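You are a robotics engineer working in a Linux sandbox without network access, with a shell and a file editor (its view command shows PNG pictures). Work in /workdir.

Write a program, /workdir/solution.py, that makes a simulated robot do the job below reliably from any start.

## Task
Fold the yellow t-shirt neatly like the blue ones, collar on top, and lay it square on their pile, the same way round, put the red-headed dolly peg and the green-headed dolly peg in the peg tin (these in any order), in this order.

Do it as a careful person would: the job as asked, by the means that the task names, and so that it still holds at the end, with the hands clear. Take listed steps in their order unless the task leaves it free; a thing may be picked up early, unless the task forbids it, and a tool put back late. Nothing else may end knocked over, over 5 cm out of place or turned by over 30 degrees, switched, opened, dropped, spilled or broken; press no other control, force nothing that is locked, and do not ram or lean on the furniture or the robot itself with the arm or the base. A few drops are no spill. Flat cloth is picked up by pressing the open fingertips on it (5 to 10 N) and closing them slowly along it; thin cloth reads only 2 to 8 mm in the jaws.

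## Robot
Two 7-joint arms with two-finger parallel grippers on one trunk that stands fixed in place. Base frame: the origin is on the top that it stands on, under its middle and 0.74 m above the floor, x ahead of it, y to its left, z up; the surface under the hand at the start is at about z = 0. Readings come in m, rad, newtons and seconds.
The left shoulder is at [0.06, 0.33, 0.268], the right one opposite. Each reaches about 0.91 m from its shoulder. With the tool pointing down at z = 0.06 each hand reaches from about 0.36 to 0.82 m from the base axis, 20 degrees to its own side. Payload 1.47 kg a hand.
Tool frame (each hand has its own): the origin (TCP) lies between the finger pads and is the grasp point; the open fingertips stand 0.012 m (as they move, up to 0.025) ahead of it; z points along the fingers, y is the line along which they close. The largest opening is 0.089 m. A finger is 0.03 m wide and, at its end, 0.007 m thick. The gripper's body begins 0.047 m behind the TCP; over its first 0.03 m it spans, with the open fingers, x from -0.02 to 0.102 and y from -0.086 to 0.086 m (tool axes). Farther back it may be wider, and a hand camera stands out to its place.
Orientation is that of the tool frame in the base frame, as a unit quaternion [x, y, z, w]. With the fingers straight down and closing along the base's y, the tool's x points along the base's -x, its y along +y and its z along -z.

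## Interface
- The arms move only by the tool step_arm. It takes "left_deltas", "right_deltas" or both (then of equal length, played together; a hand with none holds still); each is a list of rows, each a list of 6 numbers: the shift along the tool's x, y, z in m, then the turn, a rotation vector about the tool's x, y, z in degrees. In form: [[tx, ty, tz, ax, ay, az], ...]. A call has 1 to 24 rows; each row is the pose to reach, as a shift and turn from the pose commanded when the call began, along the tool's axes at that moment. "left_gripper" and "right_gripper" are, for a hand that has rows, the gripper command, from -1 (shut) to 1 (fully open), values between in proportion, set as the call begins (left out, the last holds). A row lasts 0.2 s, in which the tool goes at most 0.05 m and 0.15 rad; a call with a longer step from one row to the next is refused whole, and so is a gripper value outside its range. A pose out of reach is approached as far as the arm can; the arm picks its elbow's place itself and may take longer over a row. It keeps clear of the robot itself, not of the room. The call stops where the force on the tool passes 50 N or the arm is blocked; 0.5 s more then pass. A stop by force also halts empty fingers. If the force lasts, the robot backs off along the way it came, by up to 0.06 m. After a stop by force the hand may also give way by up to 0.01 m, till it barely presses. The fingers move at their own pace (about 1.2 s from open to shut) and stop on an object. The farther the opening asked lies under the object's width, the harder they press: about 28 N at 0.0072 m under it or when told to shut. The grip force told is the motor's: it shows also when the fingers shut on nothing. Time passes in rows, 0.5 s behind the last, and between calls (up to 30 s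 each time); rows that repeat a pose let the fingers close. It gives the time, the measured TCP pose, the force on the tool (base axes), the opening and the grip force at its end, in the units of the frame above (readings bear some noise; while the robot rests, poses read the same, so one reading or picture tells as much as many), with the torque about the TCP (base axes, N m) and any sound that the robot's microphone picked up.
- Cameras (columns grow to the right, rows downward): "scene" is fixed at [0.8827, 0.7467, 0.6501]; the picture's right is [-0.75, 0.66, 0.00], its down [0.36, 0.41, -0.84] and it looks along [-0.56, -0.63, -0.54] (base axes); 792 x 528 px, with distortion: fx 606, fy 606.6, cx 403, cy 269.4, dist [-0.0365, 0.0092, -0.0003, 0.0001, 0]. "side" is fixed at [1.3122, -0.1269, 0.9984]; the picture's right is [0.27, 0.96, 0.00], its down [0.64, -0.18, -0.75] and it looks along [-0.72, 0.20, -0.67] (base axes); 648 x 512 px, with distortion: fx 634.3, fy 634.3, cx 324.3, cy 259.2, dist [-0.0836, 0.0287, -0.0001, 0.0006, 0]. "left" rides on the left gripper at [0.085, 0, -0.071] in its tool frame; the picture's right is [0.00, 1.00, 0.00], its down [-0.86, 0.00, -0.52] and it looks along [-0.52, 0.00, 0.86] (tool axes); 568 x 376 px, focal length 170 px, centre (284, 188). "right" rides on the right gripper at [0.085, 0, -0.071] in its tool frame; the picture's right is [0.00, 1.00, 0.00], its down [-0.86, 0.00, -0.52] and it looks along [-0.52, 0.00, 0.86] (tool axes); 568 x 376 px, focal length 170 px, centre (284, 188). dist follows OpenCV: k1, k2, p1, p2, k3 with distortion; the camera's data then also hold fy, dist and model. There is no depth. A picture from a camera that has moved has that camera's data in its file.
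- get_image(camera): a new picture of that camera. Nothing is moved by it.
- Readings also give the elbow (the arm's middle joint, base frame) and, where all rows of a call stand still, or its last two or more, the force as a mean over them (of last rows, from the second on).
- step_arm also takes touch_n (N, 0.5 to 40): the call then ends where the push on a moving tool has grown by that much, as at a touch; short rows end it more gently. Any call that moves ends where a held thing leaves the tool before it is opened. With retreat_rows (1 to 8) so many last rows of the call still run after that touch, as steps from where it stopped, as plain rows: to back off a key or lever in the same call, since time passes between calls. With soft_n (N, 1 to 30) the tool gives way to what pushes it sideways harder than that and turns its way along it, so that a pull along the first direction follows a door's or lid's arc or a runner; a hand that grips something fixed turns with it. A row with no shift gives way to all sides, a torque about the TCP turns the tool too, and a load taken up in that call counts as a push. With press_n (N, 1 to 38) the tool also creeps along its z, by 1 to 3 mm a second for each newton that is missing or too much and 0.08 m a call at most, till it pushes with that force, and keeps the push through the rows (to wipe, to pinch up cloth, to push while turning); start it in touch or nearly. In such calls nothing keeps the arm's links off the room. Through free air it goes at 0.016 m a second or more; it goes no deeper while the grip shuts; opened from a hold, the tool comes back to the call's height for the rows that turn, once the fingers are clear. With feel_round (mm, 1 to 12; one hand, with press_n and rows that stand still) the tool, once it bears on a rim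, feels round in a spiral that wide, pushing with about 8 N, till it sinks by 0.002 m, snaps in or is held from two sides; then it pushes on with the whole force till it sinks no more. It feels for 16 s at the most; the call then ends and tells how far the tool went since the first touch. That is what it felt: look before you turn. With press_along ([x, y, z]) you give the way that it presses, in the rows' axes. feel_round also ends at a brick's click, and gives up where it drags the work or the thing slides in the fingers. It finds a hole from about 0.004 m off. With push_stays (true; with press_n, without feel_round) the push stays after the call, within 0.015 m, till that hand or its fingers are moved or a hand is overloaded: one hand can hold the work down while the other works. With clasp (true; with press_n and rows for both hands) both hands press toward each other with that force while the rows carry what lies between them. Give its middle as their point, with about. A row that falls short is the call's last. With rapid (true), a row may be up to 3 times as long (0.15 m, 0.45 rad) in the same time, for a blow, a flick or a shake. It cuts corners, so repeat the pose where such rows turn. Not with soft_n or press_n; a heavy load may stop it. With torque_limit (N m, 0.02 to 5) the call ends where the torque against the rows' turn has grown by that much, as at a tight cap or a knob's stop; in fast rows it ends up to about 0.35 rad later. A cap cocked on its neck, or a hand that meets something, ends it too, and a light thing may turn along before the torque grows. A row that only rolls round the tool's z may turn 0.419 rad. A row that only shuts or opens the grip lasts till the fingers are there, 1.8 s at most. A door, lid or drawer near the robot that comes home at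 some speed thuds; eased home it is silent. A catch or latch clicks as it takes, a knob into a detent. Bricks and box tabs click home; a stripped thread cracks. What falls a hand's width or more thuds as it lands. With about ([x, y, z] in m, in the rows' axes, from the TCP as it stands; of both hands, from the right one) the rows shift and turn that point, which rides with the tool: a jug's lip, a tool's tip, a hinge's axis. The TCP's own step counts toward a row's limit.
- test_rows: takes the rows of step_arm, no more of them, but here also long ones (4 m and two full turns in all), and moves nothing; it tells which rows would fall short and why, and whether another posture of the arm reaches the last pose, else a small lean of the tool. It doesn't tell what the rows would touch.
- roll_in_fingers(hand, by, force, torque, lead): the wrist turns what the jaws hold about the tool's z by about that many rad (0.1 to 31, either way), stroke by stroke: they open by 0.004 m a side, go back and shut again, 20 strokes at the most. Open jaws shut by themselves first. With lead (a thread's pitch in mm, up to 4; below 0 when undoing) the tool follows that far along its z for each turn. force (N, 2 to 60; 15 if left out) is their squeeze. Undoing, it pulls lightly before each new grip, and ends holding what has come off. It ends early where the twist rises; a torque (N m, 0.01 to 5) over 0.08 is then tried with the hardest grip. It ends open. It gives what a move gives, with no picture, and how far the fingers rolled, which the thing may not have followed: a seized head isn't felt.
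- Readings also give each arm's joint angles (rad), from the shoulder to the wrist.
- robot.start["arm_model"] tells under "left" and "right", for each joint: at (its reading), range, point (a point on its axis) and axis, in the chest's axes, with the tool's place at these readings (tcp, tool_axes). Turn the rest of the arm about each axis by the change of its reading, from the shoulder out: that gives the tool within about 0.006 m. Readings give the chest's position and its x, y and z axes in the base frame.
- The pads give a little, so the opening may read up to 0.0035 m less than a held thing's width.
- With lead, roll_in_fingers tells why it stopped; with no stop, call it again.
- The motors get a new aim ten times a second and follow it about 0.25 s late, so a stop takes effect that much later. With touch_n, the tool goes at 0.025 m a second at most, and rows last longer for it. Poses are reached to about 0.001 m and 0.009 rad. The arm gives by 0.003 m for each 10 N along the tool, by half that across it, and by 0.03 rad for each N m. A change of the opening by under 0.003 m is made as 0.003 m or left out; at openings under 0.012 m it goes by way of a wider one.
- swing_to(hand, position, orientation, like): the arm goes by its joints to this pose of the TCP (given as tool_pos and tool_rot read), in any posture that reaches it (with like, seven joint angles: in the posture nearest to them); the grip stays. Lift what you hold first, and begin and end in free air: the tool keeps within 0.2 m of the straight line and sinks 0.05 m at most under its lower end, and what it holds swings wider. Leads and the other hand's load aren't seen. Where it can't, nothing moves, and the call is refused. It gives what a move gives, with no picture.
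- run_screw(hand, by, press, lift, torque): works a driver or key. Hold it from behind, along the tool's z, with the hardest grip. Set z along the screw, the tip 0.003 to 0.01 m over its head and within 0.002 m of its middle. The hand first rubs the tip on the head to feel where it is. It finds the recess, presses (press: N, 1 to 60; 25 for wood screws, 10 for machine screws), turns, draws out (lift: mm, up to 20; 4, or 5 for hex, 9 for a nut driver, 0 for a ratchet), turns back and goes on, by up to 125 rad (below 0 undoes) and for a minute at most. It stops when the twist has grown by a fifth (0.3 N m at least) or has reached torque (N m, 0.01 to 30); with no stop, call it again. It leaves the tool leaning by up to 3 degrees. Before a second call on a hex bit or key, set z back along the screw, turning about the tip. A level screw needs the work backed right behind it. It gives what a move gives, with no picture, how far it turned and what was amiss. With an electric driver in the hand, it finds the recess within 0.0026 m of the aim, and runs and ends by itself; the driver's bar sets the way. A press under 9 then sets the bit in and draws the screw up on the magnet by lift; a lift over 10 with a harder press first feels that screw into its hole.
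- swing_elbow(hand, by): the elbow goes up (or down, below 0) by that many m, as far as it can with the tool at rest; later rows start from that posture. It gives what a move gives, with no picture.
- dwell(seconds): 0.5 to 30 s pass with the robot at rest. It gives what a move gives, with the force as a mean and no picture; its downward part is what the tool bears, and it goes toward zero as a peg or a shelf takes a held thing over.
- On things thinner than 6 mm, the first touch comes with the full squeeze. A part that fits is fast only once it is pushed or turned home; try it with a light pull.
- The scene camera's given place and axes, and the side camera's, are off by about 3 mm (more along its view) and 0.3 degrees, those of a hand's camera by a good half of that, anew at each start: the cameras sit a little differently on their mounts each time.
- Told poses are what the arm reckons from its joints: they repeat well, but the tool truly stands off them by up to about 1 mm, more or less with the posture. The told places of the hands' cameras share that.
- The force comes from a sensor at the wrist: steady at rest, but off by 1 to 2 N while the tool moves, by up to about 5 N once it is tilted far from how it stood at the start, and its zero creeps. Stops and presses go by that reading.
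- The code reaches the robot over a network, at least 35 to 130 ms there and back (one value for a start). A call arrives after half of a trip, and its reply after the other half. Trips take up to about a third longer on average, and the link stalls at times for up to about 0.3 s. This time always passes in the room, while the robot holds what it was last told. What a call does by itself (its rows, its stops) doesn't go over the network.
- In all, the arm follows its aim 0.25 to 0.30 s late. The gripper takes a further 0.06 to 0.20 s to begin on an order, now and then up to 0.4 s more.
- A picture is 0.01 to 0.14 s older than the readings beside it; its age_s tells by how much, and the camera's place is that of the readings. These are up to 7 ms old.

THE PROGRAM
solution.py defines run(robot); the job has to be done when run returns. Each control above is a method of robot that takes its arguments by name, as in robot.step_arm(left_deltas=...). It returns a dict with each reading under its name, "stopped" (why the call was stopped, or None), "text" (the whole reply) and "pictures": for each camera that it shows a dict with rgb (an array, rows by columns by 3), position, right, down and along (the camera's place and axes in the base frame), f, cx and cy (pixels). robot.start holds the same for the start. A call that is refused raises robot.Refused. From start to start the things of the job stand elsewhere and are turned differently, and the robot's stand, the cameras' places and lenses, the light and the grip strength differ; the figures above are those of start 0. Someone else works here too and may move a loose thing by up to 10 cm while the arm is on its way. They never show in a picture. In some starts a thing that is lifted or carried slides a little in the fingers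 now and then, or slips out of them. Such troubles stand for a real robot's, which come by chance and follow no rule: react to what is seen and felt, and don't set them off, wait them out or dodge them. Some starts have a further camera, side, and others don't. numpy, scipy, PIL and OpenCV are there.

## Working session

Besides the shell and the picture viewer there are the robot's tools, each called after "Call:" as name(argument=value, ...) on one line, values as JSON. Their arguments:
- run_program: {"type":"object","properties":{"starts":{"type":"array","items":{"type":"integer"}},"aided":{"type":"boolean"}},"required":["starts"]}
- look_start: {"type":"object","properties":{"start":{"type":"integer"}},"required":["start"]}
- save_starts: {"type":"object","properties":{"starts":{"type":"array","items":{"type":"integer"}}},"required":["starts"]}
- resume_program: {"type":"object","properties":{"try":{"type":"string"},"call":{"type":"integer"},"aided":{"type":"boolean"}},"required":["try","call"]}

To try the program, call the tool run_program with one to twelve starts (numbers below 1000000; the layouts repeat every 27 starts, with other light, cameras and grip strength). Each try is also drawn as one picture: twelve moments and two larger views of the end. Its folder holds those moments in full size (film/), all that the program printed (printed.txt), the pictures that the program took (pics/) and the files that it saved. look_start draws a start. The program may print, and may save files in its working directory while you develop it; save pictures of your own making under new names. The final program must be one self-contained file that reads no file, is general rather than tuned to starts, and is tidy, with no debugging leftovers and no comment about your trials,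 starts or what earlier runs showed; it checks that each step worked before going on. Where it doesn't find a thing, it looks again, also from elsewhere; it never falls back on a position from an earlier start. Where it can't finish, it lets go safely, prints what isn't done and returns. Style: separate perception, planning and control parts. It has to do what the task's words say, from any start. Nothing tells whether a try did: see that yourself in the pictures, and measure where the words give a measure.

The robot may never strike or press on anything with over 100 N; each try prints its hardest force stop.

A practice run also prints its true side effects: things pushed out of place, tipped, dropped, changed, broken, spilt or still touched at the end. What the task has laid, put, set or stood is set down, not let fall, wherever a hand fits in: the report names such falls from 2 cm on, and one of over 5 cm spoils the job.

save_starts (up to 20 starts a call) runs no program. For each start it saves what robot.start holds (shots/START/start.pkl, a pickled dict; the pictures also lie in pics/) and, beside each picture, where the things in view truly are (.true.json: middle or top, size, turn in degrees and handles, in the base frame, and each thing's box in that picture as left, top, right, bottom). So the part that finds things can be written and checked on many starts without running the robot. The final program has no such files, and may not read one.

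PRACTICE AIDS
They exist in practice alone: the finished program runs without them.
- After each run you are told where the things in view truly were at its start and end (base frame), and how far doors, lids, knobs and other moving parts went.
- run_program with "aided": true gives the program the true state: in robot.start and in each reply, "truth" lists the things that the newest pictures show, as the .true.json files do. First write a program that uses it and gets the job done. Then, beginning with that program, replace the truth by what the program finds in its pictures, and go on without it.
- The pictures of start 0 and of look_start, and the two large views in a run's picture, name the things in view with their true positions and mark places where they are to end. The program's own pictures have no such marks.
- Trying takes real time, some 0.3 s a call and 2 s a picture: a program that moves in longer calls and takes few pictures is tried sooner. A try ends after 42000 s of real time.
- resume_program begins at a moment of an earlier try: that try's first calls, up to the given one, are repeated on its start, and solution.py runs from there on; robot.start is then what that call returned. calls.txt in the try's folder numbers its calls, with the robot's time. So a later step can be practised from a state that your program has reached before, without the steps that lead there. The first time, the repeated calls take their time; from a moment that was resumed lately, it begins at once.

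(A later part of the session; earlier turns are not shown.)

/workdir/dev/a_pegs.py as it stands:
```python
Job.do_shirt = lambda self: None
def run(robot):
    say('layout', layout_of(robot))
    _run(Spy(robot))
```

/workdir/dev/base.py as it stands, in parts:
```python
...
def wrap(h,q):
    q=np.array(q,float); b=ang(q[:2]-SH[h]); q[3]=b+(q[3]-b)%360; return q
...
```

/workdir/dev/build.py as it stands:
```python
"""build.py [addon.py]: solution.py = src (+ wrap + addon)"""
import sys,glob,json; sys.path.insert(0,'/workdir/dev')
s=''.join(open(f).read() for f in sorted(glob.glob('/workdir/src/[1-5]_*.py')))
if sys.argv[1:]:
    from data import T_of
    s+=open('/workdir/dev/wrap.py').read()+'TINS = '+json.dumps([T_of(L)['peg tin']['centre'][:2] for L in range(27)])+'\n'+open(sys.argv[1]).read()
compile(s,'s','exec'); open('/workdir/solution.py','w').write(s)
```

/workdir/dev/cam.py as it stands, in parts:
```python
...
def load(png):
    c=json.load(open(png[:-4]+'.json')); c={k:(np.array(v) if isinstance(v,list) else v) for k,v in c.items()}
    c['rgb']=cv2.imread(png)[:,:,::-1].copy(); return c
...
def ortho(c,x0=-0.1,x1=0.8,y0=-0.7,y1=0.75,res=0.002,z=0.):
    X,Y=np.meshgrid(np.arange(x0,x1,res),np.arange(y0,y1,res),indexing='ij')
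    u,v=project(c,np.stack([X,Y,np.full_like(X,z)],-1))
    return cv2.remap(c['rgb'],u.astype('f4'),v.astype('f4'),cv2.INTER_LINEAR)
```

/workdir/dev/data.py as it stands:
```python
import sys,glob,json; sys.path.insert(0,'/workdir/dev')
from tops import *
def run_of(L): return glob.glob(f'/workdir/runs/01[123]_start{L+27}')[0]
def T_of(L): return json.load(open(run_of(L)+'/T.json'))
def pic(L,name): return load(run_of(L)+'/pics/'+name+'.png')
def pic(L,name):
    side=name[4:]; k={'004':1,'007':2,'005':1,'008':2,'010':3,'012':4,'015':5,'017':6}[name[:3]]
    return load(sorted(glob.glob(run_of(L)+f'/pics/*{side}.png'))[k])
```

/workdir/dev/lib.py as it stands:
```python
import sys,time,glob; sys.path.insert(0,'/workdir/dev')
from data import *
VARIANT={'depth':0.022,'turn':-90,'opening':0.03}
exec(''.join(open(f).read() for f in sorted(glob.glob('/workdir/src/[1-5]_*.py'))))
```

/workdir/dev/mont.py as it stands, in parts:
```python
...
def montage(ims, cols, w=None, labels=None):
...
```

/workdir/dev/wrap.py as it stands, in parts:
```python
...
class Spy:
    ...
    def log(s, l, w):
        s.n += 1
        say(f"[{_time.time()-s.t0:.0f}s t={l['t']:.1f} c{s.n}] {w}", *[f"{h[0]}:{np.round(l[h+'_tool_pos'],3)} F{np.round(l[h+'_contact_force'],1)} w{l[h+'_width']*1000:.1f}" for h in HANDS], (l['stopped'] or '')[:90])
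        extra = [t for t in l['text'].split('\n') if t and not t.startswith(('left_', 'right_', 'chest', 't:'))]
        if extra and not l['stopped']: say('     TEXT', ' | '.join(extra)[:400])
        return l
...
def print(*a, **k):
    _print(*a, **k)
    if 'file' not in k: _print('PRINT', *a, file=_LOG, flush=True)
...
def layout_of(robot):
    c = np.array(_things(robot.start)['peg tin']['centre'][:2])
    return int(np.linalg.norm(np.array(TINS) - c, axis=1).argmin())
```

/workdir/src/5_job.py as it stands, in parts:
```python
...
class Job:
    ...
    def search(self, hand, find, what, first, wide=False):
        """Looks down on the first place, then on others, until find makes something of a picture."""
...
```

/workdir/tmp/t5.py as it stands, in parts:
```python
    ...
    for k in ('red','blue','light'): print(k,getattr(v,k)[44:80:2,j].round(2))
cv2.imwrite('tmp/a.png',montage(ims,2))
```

```bash
cd /workdir; sed -i "s/_things(robot.start)\['peg tin'\]/_things(robot.start)['yellow t-shirt']/" dev/wrap.py; sed -i "s/T_of(L)\['peg tin'\]/T_of(L)['yellow t-shirt']/" dev/build.py; python3 dev/build.py dev/a_pegs.py; python3 - <<'EOF'
import sys; sys.path.insert(0,'/workdir/dev')
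from data import *
import numpy as np
T=np.array([T_of(L)['yellow t-shirt']['centre'][:2] for L in range(27)]); D=np.linalg.norm(T[:,None]-T[None],axis=-1)+np.eye(27); print(D.min())
EOF
```

```text
0.007000000000000006
```

Call:
run_program(starts=[0,3,4,5,7,10,17,18,19,23,24,26], aided=true)

```text
start 0: the program ran to its end; ended at 106 s after 71 calls; force stops 0; side effects: none; picture: runs/014_start0/film.png
truly, at the start (base frame, m): yellow t-shirt middle [0.316, -0.126, 0.032], its own corners (two of the hem, then the upper outer ends) [[0.299, -0.049, 0.001], [0.318, -0.119, 0.001], [0.225, -0.19, 0.001], [0.384, -0.06, 0.001]], the middle of its top edge [0.306, -0.213, 0.005], 21% lying open; red-headed dolly peg middle [0.562, 0.356, 0.016], turned 39.0 degrees; peg tin top [0.442, 0.305, 0.012], turned 90.0 degrees; green-headed dolly peg middle [0.612, 0.286, 0.016], turned 4.0 degrees; folded blue t-shirt middle [0.519, 0.51, 0.039], turned 91.0 degrees; folded blue t-shirt middle [0.52, 0.518, 0.018], turned 89.0 degrees; linen board middle [0.52, 0.515, 0.004], turned 90.0 degrees; peg tin middle [0.442, 0.305, 0.031], turned 90.0 degrees; peg board middle [0.52, 0.305, 0.004], turned 90.0 degrees
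truly, at the end (base frame, m): yellow t-shirt middle [0.316, -0.126, 0.032], its own corners (two of the hem, then the upper outer ends) [[0.299, -0.049, 0.001], [0.318, -0.119, 0.001], [0.225, -0.19, 0.001], [0.384, -0.06, 0.001]], the middle of its top edge [0.306, -0.213, 0.005], 21% lying open; red-headed dolly peg middle [0.452, 0.268, 0.041], turned 178.0 degrees; peg tin top [0.445, 0.304, 0.012], turned 90.0 degrees; green-headed dolly peg middle [0.44, 0.297, 0.041], turned 2.0 degrees; peg tin middle [0.445, 0.304, 0.031], turned 90.0 degrees; peg board middle [0.521, 0.305, 0.004], turned 90.0 degrees; folded blue t-shirt middle [0.519, 0.51, 0.039], turned 91.0 degrees; ironing basket middle [0.478, -0.379, 0.04], turned -171.0 degrees; folded blue t-shirt middle [0.52, 0.518, 0.018], turned 89.0 degrees; linen board middle [0.52, 0.515, 0.004], turned 90.0 degrees
A try with the red peg failed: it does not go down
A try with the green peg failed: it does not go down
Done: the yellow shirt lies folded on the pile, and both pegs are in the tin.

start 3: the program ran to its end; ended at 203 s after 173 calls; force stops 0; side effects: none; picture: runs/014_start3/film.png
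truly, at the start (base frame, m): yellow t-shirt middle [0.316, -0.238, 0.032], its own corners (two of the hem, then the upper outer ends) [[0.298, -0.161, 0.001], [0.318, -0.23, 0.001], [0.226, -0.304, 0.001], [0.383, -0.171, 0.001]], the middle of its top edge [0.307, -0.325, 0.005], 21% lying open; red-headed dolly peg middle [0.571, 0.29, 0.008], turned 6.0 degrees; peg tin top [0.442, 0.205, 0.012], turned 90.0 degrees; green-headed dolly peg middle [0.651, 0.165, 0.016], turned 178.0 degrees; peg tin middle [0.442, 0.205, 0.031], turned 90.0 degrees; peg board middle [0.52, 0.205, 0.004], turned 90.0 degrees; folded blue t-shirt middle [0.519, 0.41, 0.039], turned 91.0 degrees; folded blue t-shirt middle [0.52, 0.418, 0.018], turned 89.0 degrees; linen board middle [0.52, 0.415, 0.004], turned 90.0 degrees
truly, at the end (base frame, m): yellow t-shirt middle [0.316, -0.238, 0.032], its own corners (two of the hem, then the upper outer ends) [[0.298, -0.161, 0.001], [0.318, -0.23, 0.001], [0.226, -0.304, 0.001], [0.383, -0.171, 0.001]], the middle of its top edge [0.307, -0.325, 0.005], 21% lying open; red-headed dolly peg middle [0.438, 0.186, 0.04], turned -2.0 degrees; peg tin top [0.439, 0.204, 0.012], turned 89.0 degrees; green-headed dolly peg middle [0.443, 0.168, 0.041], turned -180.0 degrees; peg tin middle [0.439, 0.204, 0.031], turned 89.0 degrees; peg board middle [0.52, 0.205, 0.004], turned 90.0 degrees; folded blue t-shirt middle [0.519, 0.41, 0.039], turned 91.0 degrees; folded blue t-shirt middle [0.52, 0.418, 0.018], turned 89.0 degrees; linen board middle [0.52, 0.415, 0.004], turned 90.0 degrees
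A try with the red peg failed: it does not go down
A try with the green peg failed: it does not go down
A try with the red peg failed: it is no longer where it was seen
A try with the green peg failed: the green peg cannot be found
A try with the red peg failed: it is no longer where it was seen
A try with the green peg failed: the green peg cannot be found
A try with the red peg failed: it is no longer where it was seen
A try with the green peg failed: the green peg cannot be found
A try with the red peg failed: it is no longer where it was seen
A try with the green peg failed: the green peg cannot be found
Not done: the pegs are not both in the tin (not in the tin: the red and the green peg).

start 4: the program ran to its end; ended at 117 s after 95 calls; force stops 0; side effects: none; picture: runs/014_start4/film.png
truly, at the start (base frame, m): yellow t-shirt middle [0.345, -0.257, 0.032], its own corners (two of the hem, then the upper outer ends) [[0.357, -0.178, 0.001], [0.349, -0.251, 0.001], [0.237, -0.284, 0.001], [0.432, -0.219, 0.001]], the middle of its top edge [0.304, -0.334, 0.005], 21% lying open; red-headed dolly peg middle [0.548, 0.221, 0.016], turned 79.0 degrees; peg tin top [0.444, 0.193, 0.012], turned 91.0 degrees; green-headed dolly peg middle [0.605, 0.111, 0.008], turned 14.0 degrees; peg tin middle [0.444, 0.193, 0.031], turned 91.0 degrees; peg board middle [0.522, 0.195, 0.004], turned 91.0 degrees; folded blue t-shirt middle [0.519, 0.41, 0.039], turned 91.0 degrees
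truly, at the end (base frame, m): yellow t-shirt middle [0.345, -0.257, 0.032], its own corners (two of the hem, then the upper outer ends) [[0.357, -0.178, 0.001], [0.349, -0.251, 0.001], [0.237, -0.284, 0.001], [0.432, -0.219, 0.001]], the middle of its top edge [0.304, -0.334, 0.005], 21% lying open; red-headed dolly peg middle [0.465, 0.196, 0.02], turned 90.0 degrees; peg tin top [0.446, 0.193, 0.012], turned 91.0 degrees; green-headed dolly peg middle [0.44, 0.207, 0.02], turned -82.0 degrees; peg tin middle [0.446, 0.193, 0.031], turned 91.0 degrees; peg board middle [0.522, 0.196, 0.004], turned 92.0 degrees; folded blue t-shirt middle [0.519, 0.41, 0.039], turned 91.0 degrees; folded blue t-shirt middle [0.52, 0.419, 0.018], turned 89.0 degrees; linen board middle [0.52, 0.415, 0.004], turned 90.0 degrees
A try with the green peg failed: the fingers met something on the way down
A try with the green peg failed: the fingers met something on the way down
A try with the green peg failed: the green peg cannot be found
A try with the green peg failed: the green peg cannot be found
Not done: the pegs are not both in the tin (not in the tin: the green peg).

start 5: the program ran to its end; ended at 132 s after 101 calls; force stops 0; side effects: none; picture: runs/014_start5/film.png
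truly, at the start (base frame, m): yellow t-shirt middle [0.242, -0.19, 0.032], its own corners (two of the hem, then the upper outer ends) [[0.264, -0.113, 0.001], [0.247, -0.185, 0.001], [0.131, -0.203, 0.001], [0.333, -0.164, 0.001]], the middle of its top edge [0.192, -0.261, 0.005], 21% lying open; red-headed dolly peg middle [0.438, 0.195, 0.016], turned -62.0 degrees; peg tin top [0.292, 0.255, 0.012], turned 90.0 degrees; green-headed dolly peg middle [0.409, 0.266, 0.016], turned -175.0 degrees; folded blue t-shirt middle [0.398, 0.452, 0.039], turned 93.0 degrees; folded blue t-shirt middle [0.398, 0.459, 0.018], turned 90.0 degrees; linen board middle [0.399, 0.457, 0.004], turned 92.0 degrees; peg board middle [0.37, 0.255, 0.004], turned 90.0 degrees; peg tin middle [0.292, 0.255, 0.031], turned 90.0 degrees; ironing basket middle [0.343, -0.408, 0.04], turned 174.0 degrees
truly, at the end (base frame, m): yellow t-shirt middle [0.242, -0.19, 0.032], its own corners (two of the hem, then the upper outer ends) [[0.264, -0.113, 0.001], [0.247, -0.185, 0.001], [0.131, -0.203, 0.001], [0.333, -0.164, 0.001]], the middle of its top edge [0.192, -0.261, 0.005], 21% lying open; red-headed dolly peg middle [0.303, 0.262, 0.02], turned -90.0 degrees; peg tin top [0.293, 0.255, 0.012], turned 90.0 degrees; green-headed dolly peg middle [0.299, 0.24, 0.041], turned -180.0 degrees; peg tin middle [0.293, 0.255, 0.031], turned 90.0 degrees; peg board middle [0.37, 0.255, 0.004], turned 90.0 degrees; folded blue t-shirt middle [0.398, 0.452, 0.039], turned 93.0 degrees; ironing basket middle [0.343, -0.408, 0.04], turned 174.0 degrees; folded blue t-shirt middle [0.398, 0.459, 0.018], turned 90.0 degrees; linen board middle [0.399, 0.457, 0.004], turned 92.0 degrees
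A try with the green peg failed: it is not in the jaws
A try with the green peg failed: it does not go down
A try with the green peg failed: the green peg cannot be found
A try with the green peg failed: the green peg cannot be found
A try with the green peg failed: the green peg cannot be found
Not done: the pegs are not both in the tin (not in the tin: the green peg).

start 7: the program ran to its end; ended at 160 s after 123 calls; force stops 1, the hardest at 52 N; side effects: none; picture: runs/014_start7/film.png
truly, at the start (base frame, m): yellow t-shirt middle [0.433, -0.224, 0.032], its own corners (two of the hem, then the upper outer ends) [[0.401, -0.151, 0.001], [0.434, -0.217, 0.001], [0.357, -0.306, 0.001], [0.486, -0.145, 0.001]], the middle of its top edge [0.441, -0.311, 0.005], 21% lying open; red-headed dolly peg middle [0.536, 0.162, 0.016], turned 115.0 degrees; peg tin top [0.442, 0.205, 0.012], turned 90.0 degrees; green-headed dolly peg middle [0.647, 0.122, 0.014], turned 92.0 degrees; peg tin middle [0.442, 0.205, 0.031], turned 90.0 degrees; peg board middle [0.52, 0.205, 0.004], turned 90.0 degrees; folded blue t-shirt middle [0.567, 0.405, 0.039], turned 94.0 degrees; folded blue t-shirt middle [0.565, 0.411, 0.018], turned 92.0 degrees; linen board middle [0.568, 0.41, 0.004], turned 93.0 degrees; ironing basket middle [0.501, -0.476, 0.04], turned 178.0 degrees
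truly, at the end (base frame, m): yellow t-shirt middle [0.433, -0.224, 0.032], its own corners (two of the hem, then the upper outer ends) [[0.401, -0.151, 0.001], [0.434, -0.217, 0.001], [0.357, -0.306, 0.001], [0.486, -0.145, 0.001]], the middle of its top edge [0.441, -0.311, 0.005], 21% lying open; red-headed dolly peg middle [0.456, 0.187, 0.02], turned -118.0 degrees; peg tin top [0.46, 0.189, 0.012], turned 106.0 degrees; green-headed dolly peg middle [0.465, 0.163, 0.033], turned 161.0 degrees; peg tin middle [0.46, 0.189, 0.031], turned 106.0 degrees; peg board middle [0.52, 0.205, 0.004], turned 90.0 degrees; folded blue t-shirt middle [0.567, 0.405, 0.039], turned 94.0 degrees; folded blue t-shirt middle [0.565, 0.411, 0.018], turned 92.0 degrees; linen board middle [0.568, 0.41, 0.004], turned 93.0 degrees; ironing basket middle [0.501, -0.476, 0.04], turned 178.0 degrees
A try with the red peg failed: it does not go down
A try with the green peg failed: it does not go down
A try with the red peg failed: the red peg cannot be found
A try with the green peg failed: stopped in row 4 (left hand): the force on the tool passed its limit at 52 N (the readings are from after the stop); the commanded pose is now the measured one
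A try with the red peg failed: the red peg cannot be found
A try with the green peg failed: the fingers met something on the way down
A try with the red peg failed: the fingers met something on the way down
Done: the yellow shirt lies folded on the pile, and both pegs are in the tin.

start 10: the program ran to its end; ended at 178 s after 164 calls; force stops 0; side effects: none; picture: runs/014_start10/film.png
truly, at the start (base frame, m): yellow t-shirt middle [0.297, -0.102, 0.032], its own corners (two of the hem, then the upper outer ends) [[0.313, -0.024, 0.001], [0.302, -0.096, 0.001], [0.189, -0.125, 0.001], [0.386, -0.068, 0.001]], the middle of its top edge [0.254, -0.178, 0.005], 21% lying open; red-headed dolly peg middle [0.428, 0.249, 0.016], turned -98.0 degrees; peg tin top [0.342, 0.305, 0.012], turned 90.0 degrees; green-headed dolly peg middle [0.561, 0.274, 0.014], turned 127.0 degrees; peg tin middle [0.342, 0.305, 0.031], turned 90.0 degrees; peg board middle [0.42, 0.305, 0.004], turned 90.0 degrees; folded blue t-shirt middle [0.434, 0.512, 0.039], turned 88.0 degrees; folded blue t-shirt middle [0.435, 0.522, 0.018], turned 86.0 degrees; linen board middle [0.435, 0.517, 0.004], turned 87.0 degrees; ironing basket middle [0.409, -0.355, 0.04], turned 178.0 degrees
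truly, at the end (base frame, m): yellow t-shirt middle [0.297, -0.102, 0.032], its own corners (two of the hem, then the upper outer ends) [[0.313, -0.024, 0.001], [0.302, -0.096, 0.001], [0.189, -0.125, 0.001], [0.386, -0.068, 0.001]], the middle of its top edge [0.254, -0.178, 0.005], 21% lying open; red-headed dolly peg middle [0.356, 0.319, 0.02], turned -93.0 degrees; peg tin top [0.341, 0.309, 0.012], turned 86.0 degrees; green-headed dolly peg middle [0.337, 0.283, 0.03], turned 139.0 degrees; peg tin middle [0.341, 0.309, 0.031], turned 86.0 degrees; peg board middle [0.42, 0.305, 0.004], turned 90.0 degrees; ironing basket middle [0.409, -0.355, 0.04], turned 178.0 degrees; folded blue t-shirt middle [0.434, 0.512, 0.039], turned 88.0 degrees; folded blue t-shirt middle [0.435, 0.522, 0.018], turned 86.0 degrees; linen board middle [0.435, 0.517, 0.004], turned 87.0 degrees
A try with the green peg failed: it does not go down
A try with the green peg failed: the green peg cannot be found
A try with the green peg failed: the green peg cannot be found
A try with the green peg failed: the green peg cannot be found
A try with the red peg failed: the fingers met something on the way down
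A try with the green peg failed: the green peg cannot be found
A try with the red peg failed: the fingers met something on the way down
A try with the red peg failed: the fingers met something on the way down
A try with the red peg failed: the red peg cannot be found
Not done: the pegs are not both in the tin (not in the tin: the red peg).

start 17: the program ran to its end; ended at 102 s after 95 calls; force stops 0; side effects: none; picture: runs/014_start17/film.png
truly, at the start (base frame, m): yellow t-shirt middle [0.41, -0.171, 0.032], its own corners (two of the hem, then the upper outer ends) [[0.407, -0.091, 0.001], [0.414, -0.164, 0.001], [0.31, -0.219, 0.001], [0.488, -0.116, 0.001]], the middle of its top edge [0.387, -0.255, 0.005], 21% lying open; red-headed dolly peg middle [0.524, 0.125, 0.016], turned -89.0 degrees; peg tin top [0.45, 0.194, 0.012], turned 86.0 degrees; green-headed dolly peg middle [0.593, 0.211, 0.016], turned -104.0 degrees; peg tin middle [0.45, 0.194, 0.031], turned 86.0 degrees; peg board middle [0.528, 0.188, 0.004], turned 86.0 degrees; folded blue t-shirt middle [0.519, 0.41, 0.039], turned 91.0 degrees; folded blue t-shirt middle [0.52, 0.419, 0.018], turned 89.0 degrees; linen board middle [0.52, 0.415, 0.004], turned 90.0 degrees; ironing basket middle [0.509, -0.479, 0.04], turned 175.0 degrees
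truly, at the end (base frame, m): yellow t-shirt middle [0.41, -0.171, 0.032], its own corners (two of the hem, then the upper outer ends) [[0.407, -0.091, 0.001], [0.414, -0.164, 0.001], [0.31, -0.219, 0.001], [0.488, -0.116, 0.001]], the middle of its top edge [0.387, -0.255, 0.005], 21% lying open; red-headed dolly peg middle [0.464, 0.198, 0.02], turned -93.0 degrees; peg tin top [0.438, 0.195, 0.012], turned 87.0 degrees; green-headed dolly peg middle [0.426, 0.204, 0.02], turned -93.0 degrees; peg tin middle [0.438, 0.195, 0.031], turned 87.0 degrees; peg board middle [0.528, 0.188, 0.004], turned 86.0 degrees; folded blue t-shirt middle [0.519, 0.41, 0.039], turned 91.0 degrees; folded blue t-shirt middle [0.52, 0.419, 0.018], turned 89.0 degrees; linen board middle [0.52, 0.415, 0.004], turned 90.0 degrees
A try with the green peg failed: the green peg cannot be found
A try with the green peg failed: the fingers met something on the way down
A try with the green peg failed: the green peg cannot be found
A try with the green peg failed: the fingers met something on the way down
Not done: the pegs are not both in the tin (not in the tin: the green peg).

start 18: the program ran to its end; ended at 101 s after 87 calls; force stops 0; side effects: none; picture: runs/014_start18/film.png
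truly, at the start (base frame, m): yellow t-shirt middle [0.27, -0.176, 0.032], its own corners (two of the hem, then the upper outer ends) [[0.262, -0.097, 0.001], [0.273, -0.17, 0.001], [0.173, -0.23, 0.001], [0.345, -0.118, 0.001]], the middle of its top edge [0.251, -0.262, 0.005], 21% lying open; red-headed dolly peg middle [0.372, 0.274, 0.016], turned -92.0 degrees; peg tin top [0.296, 0.23, 0.012], turned 93.0 degrees; green-headed dolly peg middle [0.496, 0.18, 0.016], turned -137.0 degrees; folded blue t-shirt middle [0.369, 0.46, 0.039], turned 91.0 degrees; peg board middle [0.373, 0.234, 0.004], turned 93.0 degrees; peg tin middle [0.296, 0.23, 0.031], turned 93.0 degrees; folded blue t-shirt middle [0.37, 0.468, 0.018], turned 89.0 degrees; linen board middle [0.37, 0.465, 0.004], turned 90.0 degrees
truly, at the end (base frame, m): yellow t-shirt middle [0.27, -0.176, 0.032], its own corners (two of the hem, then the upper outer ends) [[0.262, -0.097, 0.001], [0.273, -0.17, 0.001], [0.173, -0.23, 0.001], [0.345, -0.118, 0.001]], the middle of its top edge [0.251, -0.262, 0.005], 21% lying open; red-headed dolly peg middle [0.313, 0.237, 0.02], turned -88.0 degrees; peg tin top [0.296, 0.23, 0.012], turned 93.0 degrees; green-headed dolly peg middle [0.286, 0.237, 0.02], turned -88.0 degrees; peg tin middle [0.296, 0.23, 0.031], turned 93.0 degrees; peg board middle [0.373, 0.234, 0.004], turned 93.0 degrees; folded blue t-shirt middle [0.369, 0.46, 0.039], turned 91.0 degrees; ironing basket middle [0.333, -0.418, 0.04], turned 172.0 degrees; folded blue t-shirt middle [0.37, 0.468, 0.018], turned 89.0 degrees; linen board middle [0.37, 0.465, 0.004], turned 90.0 degrees
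A try with the green peg failed: the green peg cannot be found
A try with the green peg failed: the green peg cannot be found
A try with the green peg failed: the green peg cannot be found
A try with the green peg failed: the green peg cannot be found
Not done: the pegs are not both in the tin (not in the tin: the green peg).

start 19: the program ran to its end; ended at 154 s after 126 calls; force stops 0; side effects: none; picture: runs/014_start19/film.png
truly, at the start (base frame, m): yellow t-shirt middle [0.307, -0.222, 0.032], its own corners (two of the hem, then the upper outer ends) [[0.323, -0.144, 0.001], [0.313, -0.216, 0.001], [0.199, -0.245, 0.001], [0.396, -0.188, 0.001]], the middle of its top edge [0.264, -0.298, 0.005], 21% lying open; red-headed dolly peg middle [0.644, 0.2, 0.016], turned -130.0 degrees; peg tin top [0.442, 0.205, 0.012], turned 90.0 degrees; green-headed dolly peg middle [0.618, 0.112, 0.008], turned -3.0 degrees; folded blue t-shirt middle [0.524, 0.41, 0.039], turned 94.0 degrees; folded blue t-shirt middle [0.522, 0.416, 0.018], turned 91.0 degrees; linen board middle [0.525, 0.415, 0.004], turned 93.0 degrees
truly, at the end (base frame, m): yellow t-shirt middle [0.307, -0.222, 0.032], its own corners (two of the hem, then the upper outer ends) [[0.323, -0.144, 0.001], [0.313, -0.216, 0.001], [0.199, -0.245, 0.001], [0.396, -0.188, 0.001]], the middle of its top edge [0.264, -0.298, 0.005], 21% lying open; red-headed dolly peg middle [0.438, 0.192, 0.041], turned -2.0 degrees; peg tin top [0.444, 0.203, 0.012], turned 90.0 degrees; green-headed dolly peg middle [0.443, 0.171, 0.039], turned -10.0 degrees; peg tin middle [0.444, 0.203, 0.031], turned 90.0 degrees; peg board middle [0.52, 0.205, 0.004], turned 90.0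 degrees; folded blue t-shirt middle [0.524, 0.41, 0.039], turned 94.0 degrees; folded blue t-shirt middle [0.522, 0.416, 0.018], turned 91.0 degrees; linen board middle [0.525, 0.415, 0.004], turned 93.0 degrees
A try with the red peg failed: it is not in the jaws
A try with the green peg failed: it does not go down
A try with the red peg failed: it does not go down
A try with the green peg failed: it is no longer where it was seen
A try with the green peg failed: the green peg cannot be found
A try with the green peg failed: the green peg cannot be found
A try with the green peg failed: the green peg cannot be found
Not done: the pegs are not both in the tin (not in the tin: the green peg).

start 23: the program ran to its end; ended at 110 s after 86 calls; force stops 0; side effects: none; picture: runs/014_start23/film.png
truly, at the start (base frame, m): yellow t-shirt middle [0.337, -0.196, 0.032], its own corners (two of the hem, then the upper outer ends) [[0.367, -0.123, 0.001], [0.343, -0.192, 0.001], [0.226, -0.2, 0.001], [0.43, -0.179, 0.001]], the middle of its top edge [0.281, -0.263, 0.005], 20% lying open; red-headed dolly peg middle [0.589, 0.267, 0.016], turned 21.0 degrees; peg tin top [0.442, 0.205, 0.012], turned 90.0 degrees; green-headed dolly peg middle [0.608, 0.18, 0.016], turned -87.0 degrees; peg tin middle [0.442, 0.205, 0.031], turned 90.0 degrees; peg board middle [0.52, 0.205, 0.004], turned 90.0 degrees; folded blue t-shirt middle [0.519, 0.41, 0.039], turned 91.0 degrees; folded blue t-shirt middle [0.52, 0.418, 0.018], turned 89.0 degrees; linen board middle [0.52, 0.415, 0.004], turned 90.0 degrees
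truly, at the end (base frame, m): yellow t-shirt middle [0.337, -0.196, 0.032], its own corners (two of the hem, then the upper outer ends) [[0.367, -0.123, 0.001], [0.343, -0.192, 0.001], [0.226, -0.2, 0.001], [0.43, -0.179, 0.001]], the middle of its top edge [0.281, -0.263, 0.005], 20% lying open; red-headed dolly peg middle [0.461, 0.21, 0.02], turned -90.0 degrees; peg tin top [0.443, 0.205, 0.012], turned 90.0 degrees; green-headed dolly peg middle [0.435, 0.211, 0.02], turned -90.0 degrees; peg tin middle [0.443, 0.205, 0.031], turned 90.0 degrees; peg board middle [0.52, 0.205, 0.004], turned 90.0 degrees; folded blue t-shirt middle [0.519, 0.41, 0.039], turned 91.0 degrees; folded blue t-shirt middle [0.52, 0.418, 0.018], turned 89.0 degrees; linen board middle [0.52, 0.415, 0.004], turned 90.0 degrees; ironing basket middle [0.526, -0.473, 0.04], turned -169.0 degrees
A try with the green peg failed: the green peg cannot be found
A try with the green peg failed: the green peg cannot be found
A try with the green peg failed: the green peg cannot be found
Done: the yellow shirt lies folded on the pile, and both pegs are in the tin.

start 24: the program ran to its end; ended at 110 s after 83 calls; force stops 0; side effects: none; picture: runs/014_start24/film.png
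truly, at the start (base frame, m): yellow t-shirt middle [0.18, -0.033, 0.032], its own corners (two of the hem, then the upper outer ends) [[0.184, 0.047, 0.001], [0.184, -0.027, 0.001], [0.075, -0.071, 0.001], [0.263, 0.013, 0.001]], the middle of its top edge [0.148, -0.114, 0.005], 21% lying open; red-headed dolly peg middle [0.36, 0.306, 0.016], turned 163.0 degrees; peg tin top [0.242, 0.265, 0.012], turned 90.0 degrees; green-headed dolly peg middle [0.457, 0.23, 0.015], turned -161.0 degrees; peg tin middle [0.242, 0.265, 0.031], turned 90.0 degrees; peg board middle [0.32, 0.265, 0.004], turned 90.0 degrees; folded blue t-shirt middle [0.329, 0.502, 0.039], turned 92.0 degrees; folded blue t-shirt middle [0.33, 0.51, 0.018], turned 90.0 degrees; linen board middle [0.33, 0.507, 0.004], turned 91.0 degrees
truly, at the end (base frame, m): yellow t-shirt middle [0.18, -0.033, 0.032], its own corners (two of the hem, then the upper outer ends) [[0.184, 0.047, 0.001], [0.184, -0.027, 0.001], [0.075, -0.071, 0.001], [0.263, 0.013, 0.001]], the middle of its top edge [0.148, -0.114, 0.005], 21% lying open; red-headed dolly peg middle [0.247, 0.233, 0.04], turned 180.0 degrees; peg tin top [0.245, 0.264, 0.012], turned 91.0 degrees; green-headed dolly peg middle [0.247, 0.233, 0.058], turned 180.0 degrees; peg tin middle [0.245, 0.264, 0.031], turned 91.0 degrees; peg board middle [0.32, 0.265, 0.004], turned 90.0 degrees; ironing basket middle [0.313, -0.388, 0.04], turned 172.0 degrees; folded blue t-shirt middle [0.329, 0.502, 0.039], turned 92.0 degrees; folded blue t-shirt middle [0.33, 0.51, 0.018], turned 90.0 degrees; linen board middle [0.33, 0.507, 0.004], turned 91.0 degrees
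A try with the green peg failed: it does not go down
A try with the red peg failed: the red peg cannot be found
A try with the green peg failed: a hand cannot reach its place
Not done: the pegs are not both in the tin (stopped in row 4 (left hand): the arm was blocked (arm near the robot's body); the commanded pose is now the measured one).

start 26: the program ran to its end; ended at 130 s after 113 calls; force stops 0; side effects: none; picture: runs/014_start26/film.png
truly, at the start (base frame, m): yellow t-shirt middle [0.303, -0.112, 0.032], its own corners (two of the hem, then the upper outer ends) [[0.28, -0.035, 0.001], [0.304, -0.104, 0.001], [0.217, -0.183, 0.001], [0.365, -0.04, 0.001]], the middle of its top edge [0.3, -0.199, 0.005], 21% lying open; red-headed dolly peg middle [0.439, 0.236, 0.016], turned 47.0 degrees; peg tin top [0.342, 0.255, 0.012], turned 90.0 degrees; green-headed dolly peg middle [0.559, 0.242, 0.015], turned -139.0 degrees; folded blue t-shirt middle [0.413, 0.46, 0.039], turned 89.0 degrees; peg tin middle [0.342, 0.255, 0.031], turned 90.0 degrees; peg board middle [0.42, 0.255, 0.004], turned 90.0 degrees; folded blue t-shirt middle [0.414, 0.47, 0.018], turned 86.0 degrees; linen board middle [0.414, 0.465, 0.004], turned 87.0 degrees
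truly, at the end (base frame, m): yellow t-shirt middle [0.303, -0.112, 0.032], its own corners (two of the hem, then the upper outer ends) [[0.28, -0.035, 0.001], [0.304, -0.104, 0.001], [0.217, -0.183, 0.001], [0.365, -0.04, 0.001]], the middle of its top edge [0.3, -0.199, 0.005], 21% lying open; red-headed dolly peg middle [0.366, 0.22, 0.042], turned -179.0 degrees; peg tin top [0.353, 0.249, 0.012], turned 94.0 degrees; green-headed dolly peg middle [0.332, 0.251, 0.03], turned -102.0 degrees; peg tin middle [0.353, 0.249, 0.031], turned 94.0 degrees; peg board middle [0.42, 0.255, 0.004], turned 90.0 degrees; folded blue t-shirt middle [0.413, 0.46, 0.039], turned 89.0 degrees; folded blue t-shirt middle [0.414, 0.47, 0.018], turned 86.0 degrees; ironing basket middle [0.432, -0.423, 0.04], turned 172.0 degrees; linen board middle [0.414, 0.465, 0.004], turned 87.0 degrees
A try with the red peg failed: it does not go down
A try with the green peg failed: it does not go down
A try with the red peg failed: the red peg cannot be found
A try with the red peg failed: the red peg cannot be found
A try with the red peg failed: the red peg cannot be found
A try with the red peg failed: the red peg cannot be found
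Not done: the pegs are not both in the tin (not in the tin: the red peg).
```

```bash
cd /workdir; cut -c1-190 runs/014_start0/log.txt | sed 's/ r:\[.*//' | grep -v 'blue t-shirt\|yellow' | sed -n 1,75p
```

```text
layout 0
[12s t=4.2 c1] swing l:[0.36 0.36 0.36] F[ 0.3  0.  -0.1] w88.7
[25s t=9.0 c2] swing l:[0.36 0.36 0.36] F[ 0.2  0.1 -0.4] w88.7
     truth red-headed dolly peg {'centre': [0.562, 0.356, 0.016], 'yaw': 39.0, 'tilt': 0}
     truth green-headed dolly peg {'centre': [0.612, 0.286, 0.016], 'yaw': 4.0, 'tilt': 0}
     truth peg tin {'centre': [0.442, 0.305, 0.031], 'yaw': 90.0, 'tilt': 0}
   c3 photo left
   c4 photo right
       find_cloth  cloth area 0.027 hem None body None packet None cpu 0.05
       find_pile  (0.518 0.513 a3 L0.232 W0.187) cpu 0.10
       find_tin  (0.444 0.307 a90 L0.125 W0.085) cpu 0.41
[37s t=11.8 c5] clear_pegs_from_pile/search/look_from l:[0.484 0.307 0.273] F[ 0.1 -0.2 -0.3] w88.7
     TEXT left joints allow a turn about the tool's z of: [3.84, -3.84] | right joints allow a turn about the tool's z of: [3.316, -4.887]
   c6 photo left
       find_peg red (0.563 0.358 a40 L0.090 W0.016) cpu 0.08
   c7 photo left
       find_peg green (0.615 0.288 a4 L0.090 W0.016) cpu 0.07
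   c8 photo left
       find_tin  (0.441 0.304 a90 L0.125 W0.085) cpu 0.41
       heads_in_tin  {} cpu 0.01
   c9 photo left
       find_peg red (0.562 0.358 a40 L0.090 W0.016) cpu 0.07
[50s t=15.2 c10] do_pegs/stow_peg/pick_peg l:[0.565 0.361 0.12 ] F[ 0.3  0.1 -0.1] w28.5
     TEXT left joints allow a turn about the tool's z of: [1.222, -5.585]
   c11 photo left
       find_peg red (0.567 0.355 a39 L0.090 W0.016) cpu 0.03
[56s t=16.8 c12] do_pegs/stow_peg/pick_peg l:[0.568 0.356 0.058] F[ 0.2  0.1 -0.2] w28.5
     TEXT left joints allow a turn about the tool's z of: [1.222, -6.283]
[61s t=18.8 c13] do_pegs/stow_peg/pick_peg l:[0.569 0.357 0.033] F[0.4 0.2 0.1] w28.5
[68s t=20.4 c14] do_pegs/stow_peg/pick_peg l:[0.569 0.357 0.034] F[-0.2 -0.1  0. ] w16.1
     TEXT left joints allow a turn about the tool's z of: [1.222, -6.283]
[74s t=21.7 c15] do_pegs/stow_peg/pick_peg/stay l:[0.569 0.357 0.034] F[ 0.1 -0.2  0.3] w16.1
     TEXT left joints allow a turn about the tool's z of: [1.222, -6.283]
[80s t=22.9 c16] do_pegs/stow_peg/pick_peg l:[0.569 0.356 0.1  ] F[ 0.2  0.1 -0.2] w16.1
     TEXT left joints allow a turn about the tool's z of: [1.222, -6.283]
[91s t=25.3 c17] do_pegs/stow_peg l:[0.452 0.307 0.1  ] F[ 0.   0.1 -0.4] w16.1
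     TEXT left joints allow a turn about the tool's z of: [1.396, -4.538]
     truth red-headed dolly peg {'centre': [0.451, 0.302, 0.082], 'yaw': 89.0, 'tilt': 0}
     truth green-headed dolly peg {'centre': [0.613, 0.286, 0.016], 'yaw': 4.0, 'tilt': 0}
     truth peg tin {'centre': [0.443, 0.305, 0.031], 'yaw': 90.0, 'tilt': 0}
   c18 photo left
       find_tin  (0.466 0.278 a2 L0.125 W0.085) cpu 0.10
[107s t=28.8 c19] do_pegs/stow_peg l:[0.47  0.267 0.1  ] F[ 0.2  0.  -0.3] w16.1
     TEXT left joints allow a turn about the tool's z of: [3.142, -2.793]
     truth red-headed dolly peg {'centre': [0.475, 0.267, 0.082], 'yaw': -179.0, 'tilt': 0}
   c20 photo left
       find_tin  None cpu 0.12
[116s t=30.9 c21] do_pegs/stow_peg/search/look_from l:[0.426 0.278 0.273] F[ 0.2 -0.1 -0.4] w16.1
     TEXT left joints allow a turn about the tool's z of: [4.014, -3.84]
     truth red-headed dolly peg {'centre': [0.438, 0.279, 0.258], 'yaw': 180.0, 'tilt': 22}
   c22 photo left
       find_tin  (0.444 0.304 a90 L0.125 W0.085) cpu 0.45
[136s t=35.5 c23] do_pegs/stow_peg l:[0.455 0.306 0.1  ] F[ 0.   0.  -0.3] w16.1
     TEXT left joints allow a turn about the tool's z of: [1.396, -4.538]
     truth red-headed dolly peg {'centre': [0.455, 0.301, 0.082], 'yaw': 90.0, 'tilt': 0}
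   c24 photo left
       find_tin  (0.466 0.281 a0 L0.125 W0.085) cpu 0.10
[152s t=39.0 c25] do_pegs/stow_peg/set_peg_down l:[0.469 0.27  0.1  ] F[ 0.   0.2 -0.3] w16.1
     TEXT left joints allow a turn about the tool's z of: [3.142, -2.793]
[161s t=40.9 c26] do_pegs/stow_peg/set_peg_down l:[0.47  0.27  0.079] F[0.1 0.1 0.1] w16.1
[165s t=41.7 c27] do_pegs/stow_peg/set_peg_down l:[0.48 0.27 0.1 ] F[ 0.  -0.2 -0.3] w16.1
     TEXT left joints allow a turn about the tool's z of: [3.142, -2.793]
[173s t=43.6 c28] do_pegs/stow_peg/set_peg_down l:[0.481 0.27  0.079] F[-0.3  0.   0.6] w16.1
[178s t=44.6 c29] do_pegs/stow_peg/set_peg_down l:[0.457 0.271 0.1  ] F[ 0.2  0.  -0.3] w16.1
     TEXT left joints allow a turn about the tool's z of: [3.142, -2.793]
[187s t=46.6 c30] do_pegs/stow_peg/set_peg_down l:[0.458 0.27  0.078] F[ 0.1  0.1 -0.2] w16.1
[191s t=47.6 c31] do_pegs/stow_peg/set_peg_down l:[0.493 0.27  0.101] F[ 0.1 -0.1 -0.1] w16.1
     TEXT left joints allow a turn about the tool's z of: [3.142, -2.793]
[199s t=49.5 c32] do_pegs/stow_peg/set_peg_down l:[0.493 0.27  0.079] F[-0.2  0.2  0.4] w16.1
[204s t=50.7 c33] do_pegs/stow_peg/set_peg_down l:[0.445 0.27  0.1  ] F[ 0.   0.1 -0.2] w16.1
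     TEXT left joints allow a turn about the tool's z of: [3.142, -2.793]
[214s t=52.6 c34] do_pegs/stow_peg/set_peg_down l:[0.445 0.27  0.077] F[-0.1 -0.1 -0.4] w16.1
PRINT A try with the red peg failed: it does not go down
[218s t=53.5 c35] do_pegs/let_go l:[0.445 0.27  0.077] F[ 0.1 -0.1 -0.4] w16.1
     TEXT left joints allow a turn about the tool's z of: [3.142, -2.793]
```

```bash
cd /workdir; cat > tmp/t6.py <<'EOF'
import sys,re; sys.path.insert(0,'/workdir/dev')
from lib import *
ims=[];lab=[]
def crop(f,p,z,size=0.2,px=300):
    c=load(f); return ortho(c,p[0]-size/2,p[0]+size/2,p[1]-size/2,p[1]+size/2,res=size/px,z=z)[:,:,::-1].copy()
for n in (4,17,18,23,5,10):
    log=open(f'runs/014_start{n}/log.txt').read().split('\n')
    idx=[i for i,l in enumerate(log) if 'heads_in_tin' in l]
    for i in idx[1:3]:
        c=[int(re.search(r'c(\d+) photo',l).group(1)) for l in log[:i] if ' photo ' in l][-1]
        fs=sorted(glob.glob(f'runs/014_start{n}/pics/*left.png'))
        k=len([l for l in log[:i] if ' photo left' in l])
        f=fs[k]
        ims.append(crop(f,T_of(n)['peg tin']['centre'],0.02)); lab.append(f'{n} c{c} '+log[i].split('heads_in_tin')[1][:-9].replace(' ','').replace("'",''))
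cv2.imwrite('tmp/a.png',montage(ims,4,None,lab))
fs=sorted(glob.glob('runs/014_start0/pics/*left.png')); print(fs[:12])
cv2.imwrite('tmp/b.png',montage([fs[6],fs[7],fs[9]],3))
EOF
python3 tmp/t6.py
```

```text
['runs/014_start0/pics/000_left.png', 'runs/014_start0/pics/004_left.png', 'runs/014_start0/pics/007_left.png', 'runs/014_start0/pics/008_left.png', 'runs/014_start0/pics/009_left.png', 'runs/014_start0/pics/010_left.png', 'runs/014_start0/pics/013_left.png', 'runs/014_start0/pics/021_left.png', 'runs/014_start0/pics/024_left.png', 'runs/014_start0/pics/027_left.png', 'runs/014_start0/pics/029_left.png', 'runs/014_start0/pics/048_left.png']
```

View /workdir/tmp/a.png

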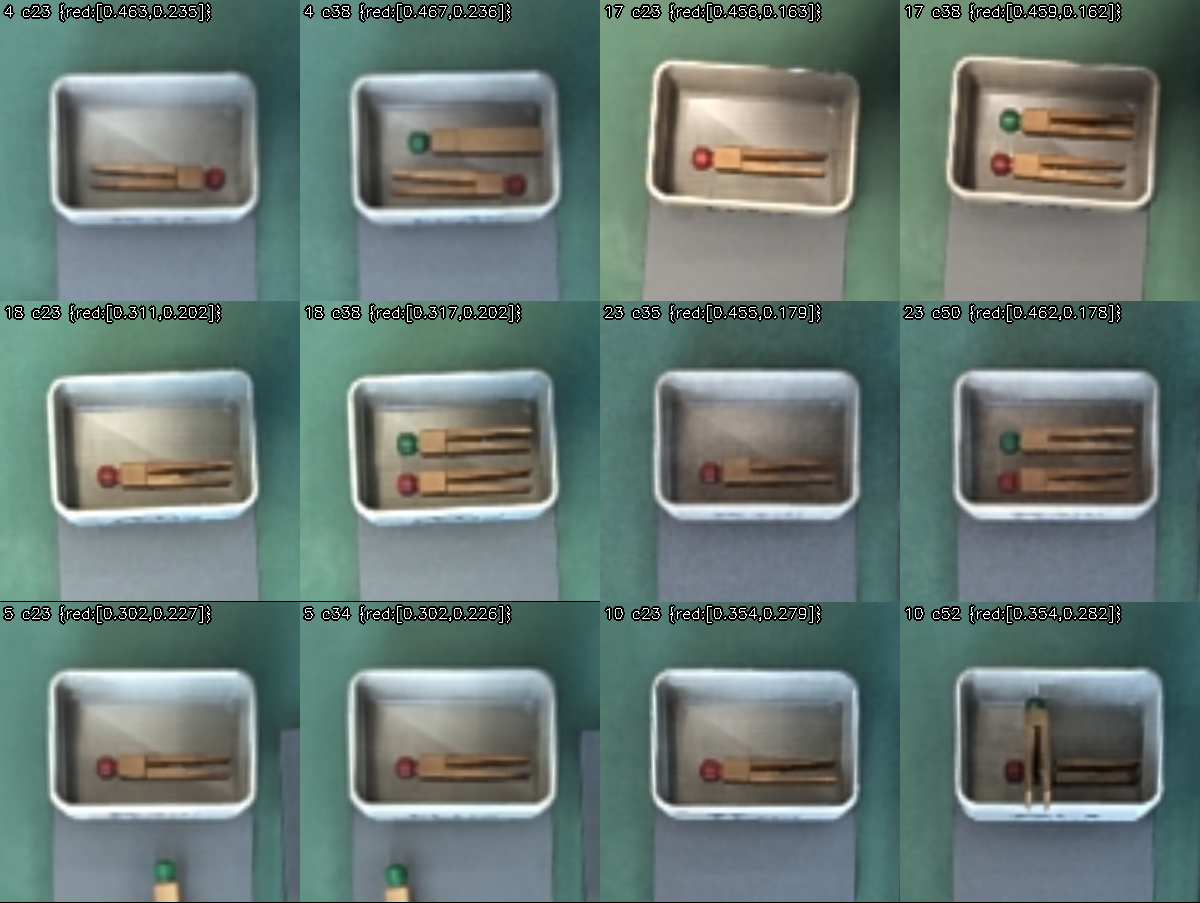

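View /workdir/tmp/b.png

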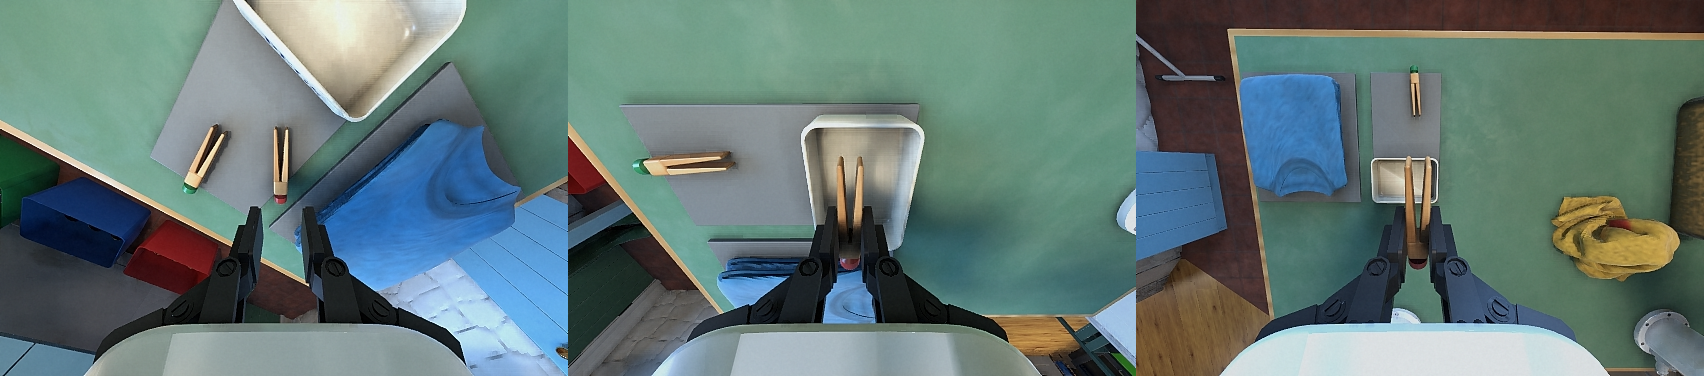

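```bash
cd /workdir; for n in 5 19; do echo == $n; grep -v 'TEXT left joints\|blue t-shirt\|yellow' runs/014_start$n/log.txt | sed 's/ r:\[.*w88.[0-9]//' | cut -c1-230 | grep -B12 -A7 'not in the jaws' | head -24; done; grep -h TEXT runs/014_*/log.txt | grep -v 'TEXT left joints' | cut -c1-200 | sed 's/[0-9.]\+/N/g' | sort | uniq -c | sort -rn | head
```

```text
== 5
       find_tin  (0.294 0.256 a90 L0.125 W0.085) cpu 0.40
       heads_in_tin  {'red': [0.302, 0.227]} cpu 0.01
   c24 photo left
       find_peg green (0.407 0.268 a-176 L0.090 W0.016) cpu 0.09
[136s t=33.6 c25] do_pegs/stow_peg/pick_peg l:[0.404 0.269 0.12 ] F[-0.1  0.2 -0.1] w28.1 
   c26 photo left
       find_peg green (0.405 0.267 a-175 L0.090 W0.016) cpu 0.03
[143s t=35.1 c27] do_pegs/stow_peg/pick_peg l:[0.402 0.266 0.059] F[-0.3  0.2 -0.2] w28.1 
[149s t=37.1 c28] do_pegs/stow_peg/pick_peg l:[0.402 0.266 0.033] F[-0.4 -0.1  1. ] w28.1 stopped in row 1 (left hand): the force on the tool changed by as much as was asked; the c
[154s t=38.6 c29] do_pegs/stow_peg/pick_peg l:[0.402 0.266 0.034] F[ 0.  -0.4 -0.1] w0.0 
[158s t=39.9 c30] do_pegs/stow_peg/pick_peg/stay l:[0.402 0.266 0.034] F[-0.1 -0.3 -0.1] w0.0 
[162s t=41.1 c31] do_pegs/stow_peg/pick_peg l:[0.402 0.266 0.101] F[-0.1 -0.5 -0.3] w0.0 
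PRINT A try with the green peg failed: it is not in the jaws
[168s t=43.6 c32] do_pegs/let_go/release l:[0.403 0.266 0.19 ] F[ 0.1  0.3 -0.1] w34.8 
[172s t=45.2 c33] do_pegs/look_into_tin/search/look_from l:[0.335 0.255 0.273] F[ 0.3 -0.3 -0.3] w88.8 
     truth green-headed dolly peg {'centre': [0.412, 0.22, 0.016], 'yaw': -175.0, 'tilt': 0}
   c34 photo left
       find_tin  (0.294 0.256 a90 L0.125 W0.085) cpu 0.37
       heads_in_tin  {'red': [0.302, 0.226]} cpu 0.01
   c35 photo left
== 19
       find_tin  (0.444 0.202 a90 L0.125 W0.085) cpu 0.29
       heads_in_tin  {} cpu 0.01
   c9 photo left
       find_peg red (0.646 0.198 a-130 L0.090 W0.016) cpu 0.09
[52s t=13.6 c10] do_pegs/stow_peg/pick_peg l:[0.646 0.196 0.121] F[ 0.  -0.1  0.5] w27.7 
   c11 photo left
       find_peg red (0.641 0.199 a-129 L0.090 W0.016) cpu 0.03
[58s t=14.9 c12] do_pegs/stow_peg/pick_peg l:[0.639 0.196 0.059] F[-0.2 -0.2  0.1] w27.7 
[65s t=16.9 c13] do_pegs/stow_peg/pick_peg l:[0.638 0.197 0.033] F[-0.6  0.1  1.4] w27.7 stopped in row 1 (left hand): the force on the tool changed by as much as was asked; the c
[70s t=18.2 c14] do_pegs/stow_peg/pick_peg l:[0.639 0.197 0.034] F[ 0.  -0.3  0.3] w0.0 
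[74s t=19.4 c15] do_pegs/stow_peg/pick_peg/stay l:[0.639 0.197 0.034] F[ 0.  -0.2  0.3] w0.0 
[78s t=20.6 c16] do_pegs/stow_peg/pick_peg l:[0.639 0.197 0.1  ] F[ 0.3 -0.2  0. ] w0.0 
PRINT A try with the red peg failed: it is not in the jaws
[84s t=23.0 c17] do_pegs/let_go/release l:[0.64  0.197 0.189] F[ 0.   0.  -0.3] w34.9 
[89s t=24.9 c18] do_pegs/look_into_tin/search/look_from l:[0.484 0.202 0.274] F[ 0.1 -0.3  0.2] w88.9 
     truth red-headed dolly peg {'centre': [0.572, 0.18, 0.016], 'yaw': -129.0, 'tilt': 0}
   c19 photo left
       find_tin  (0.447 0.202 a90 L0.125 W0.085) cpu 0.30
       heads_in_tin  {} cpu 0.01
   c20 photo left
      1      TEXT left hand out of reach, approached as far as the arm can: row N (row N: the arm would meet the robot's body; short by N m and N rad) | left joints allow a turn about the tool's z of: [
      1      TEXT left hand out of reach, approached as far as the arm can: row N (row N: the arm would meet the robot's body; short by N m and N rad) | left joints allow a turn about the tool's z of:
```

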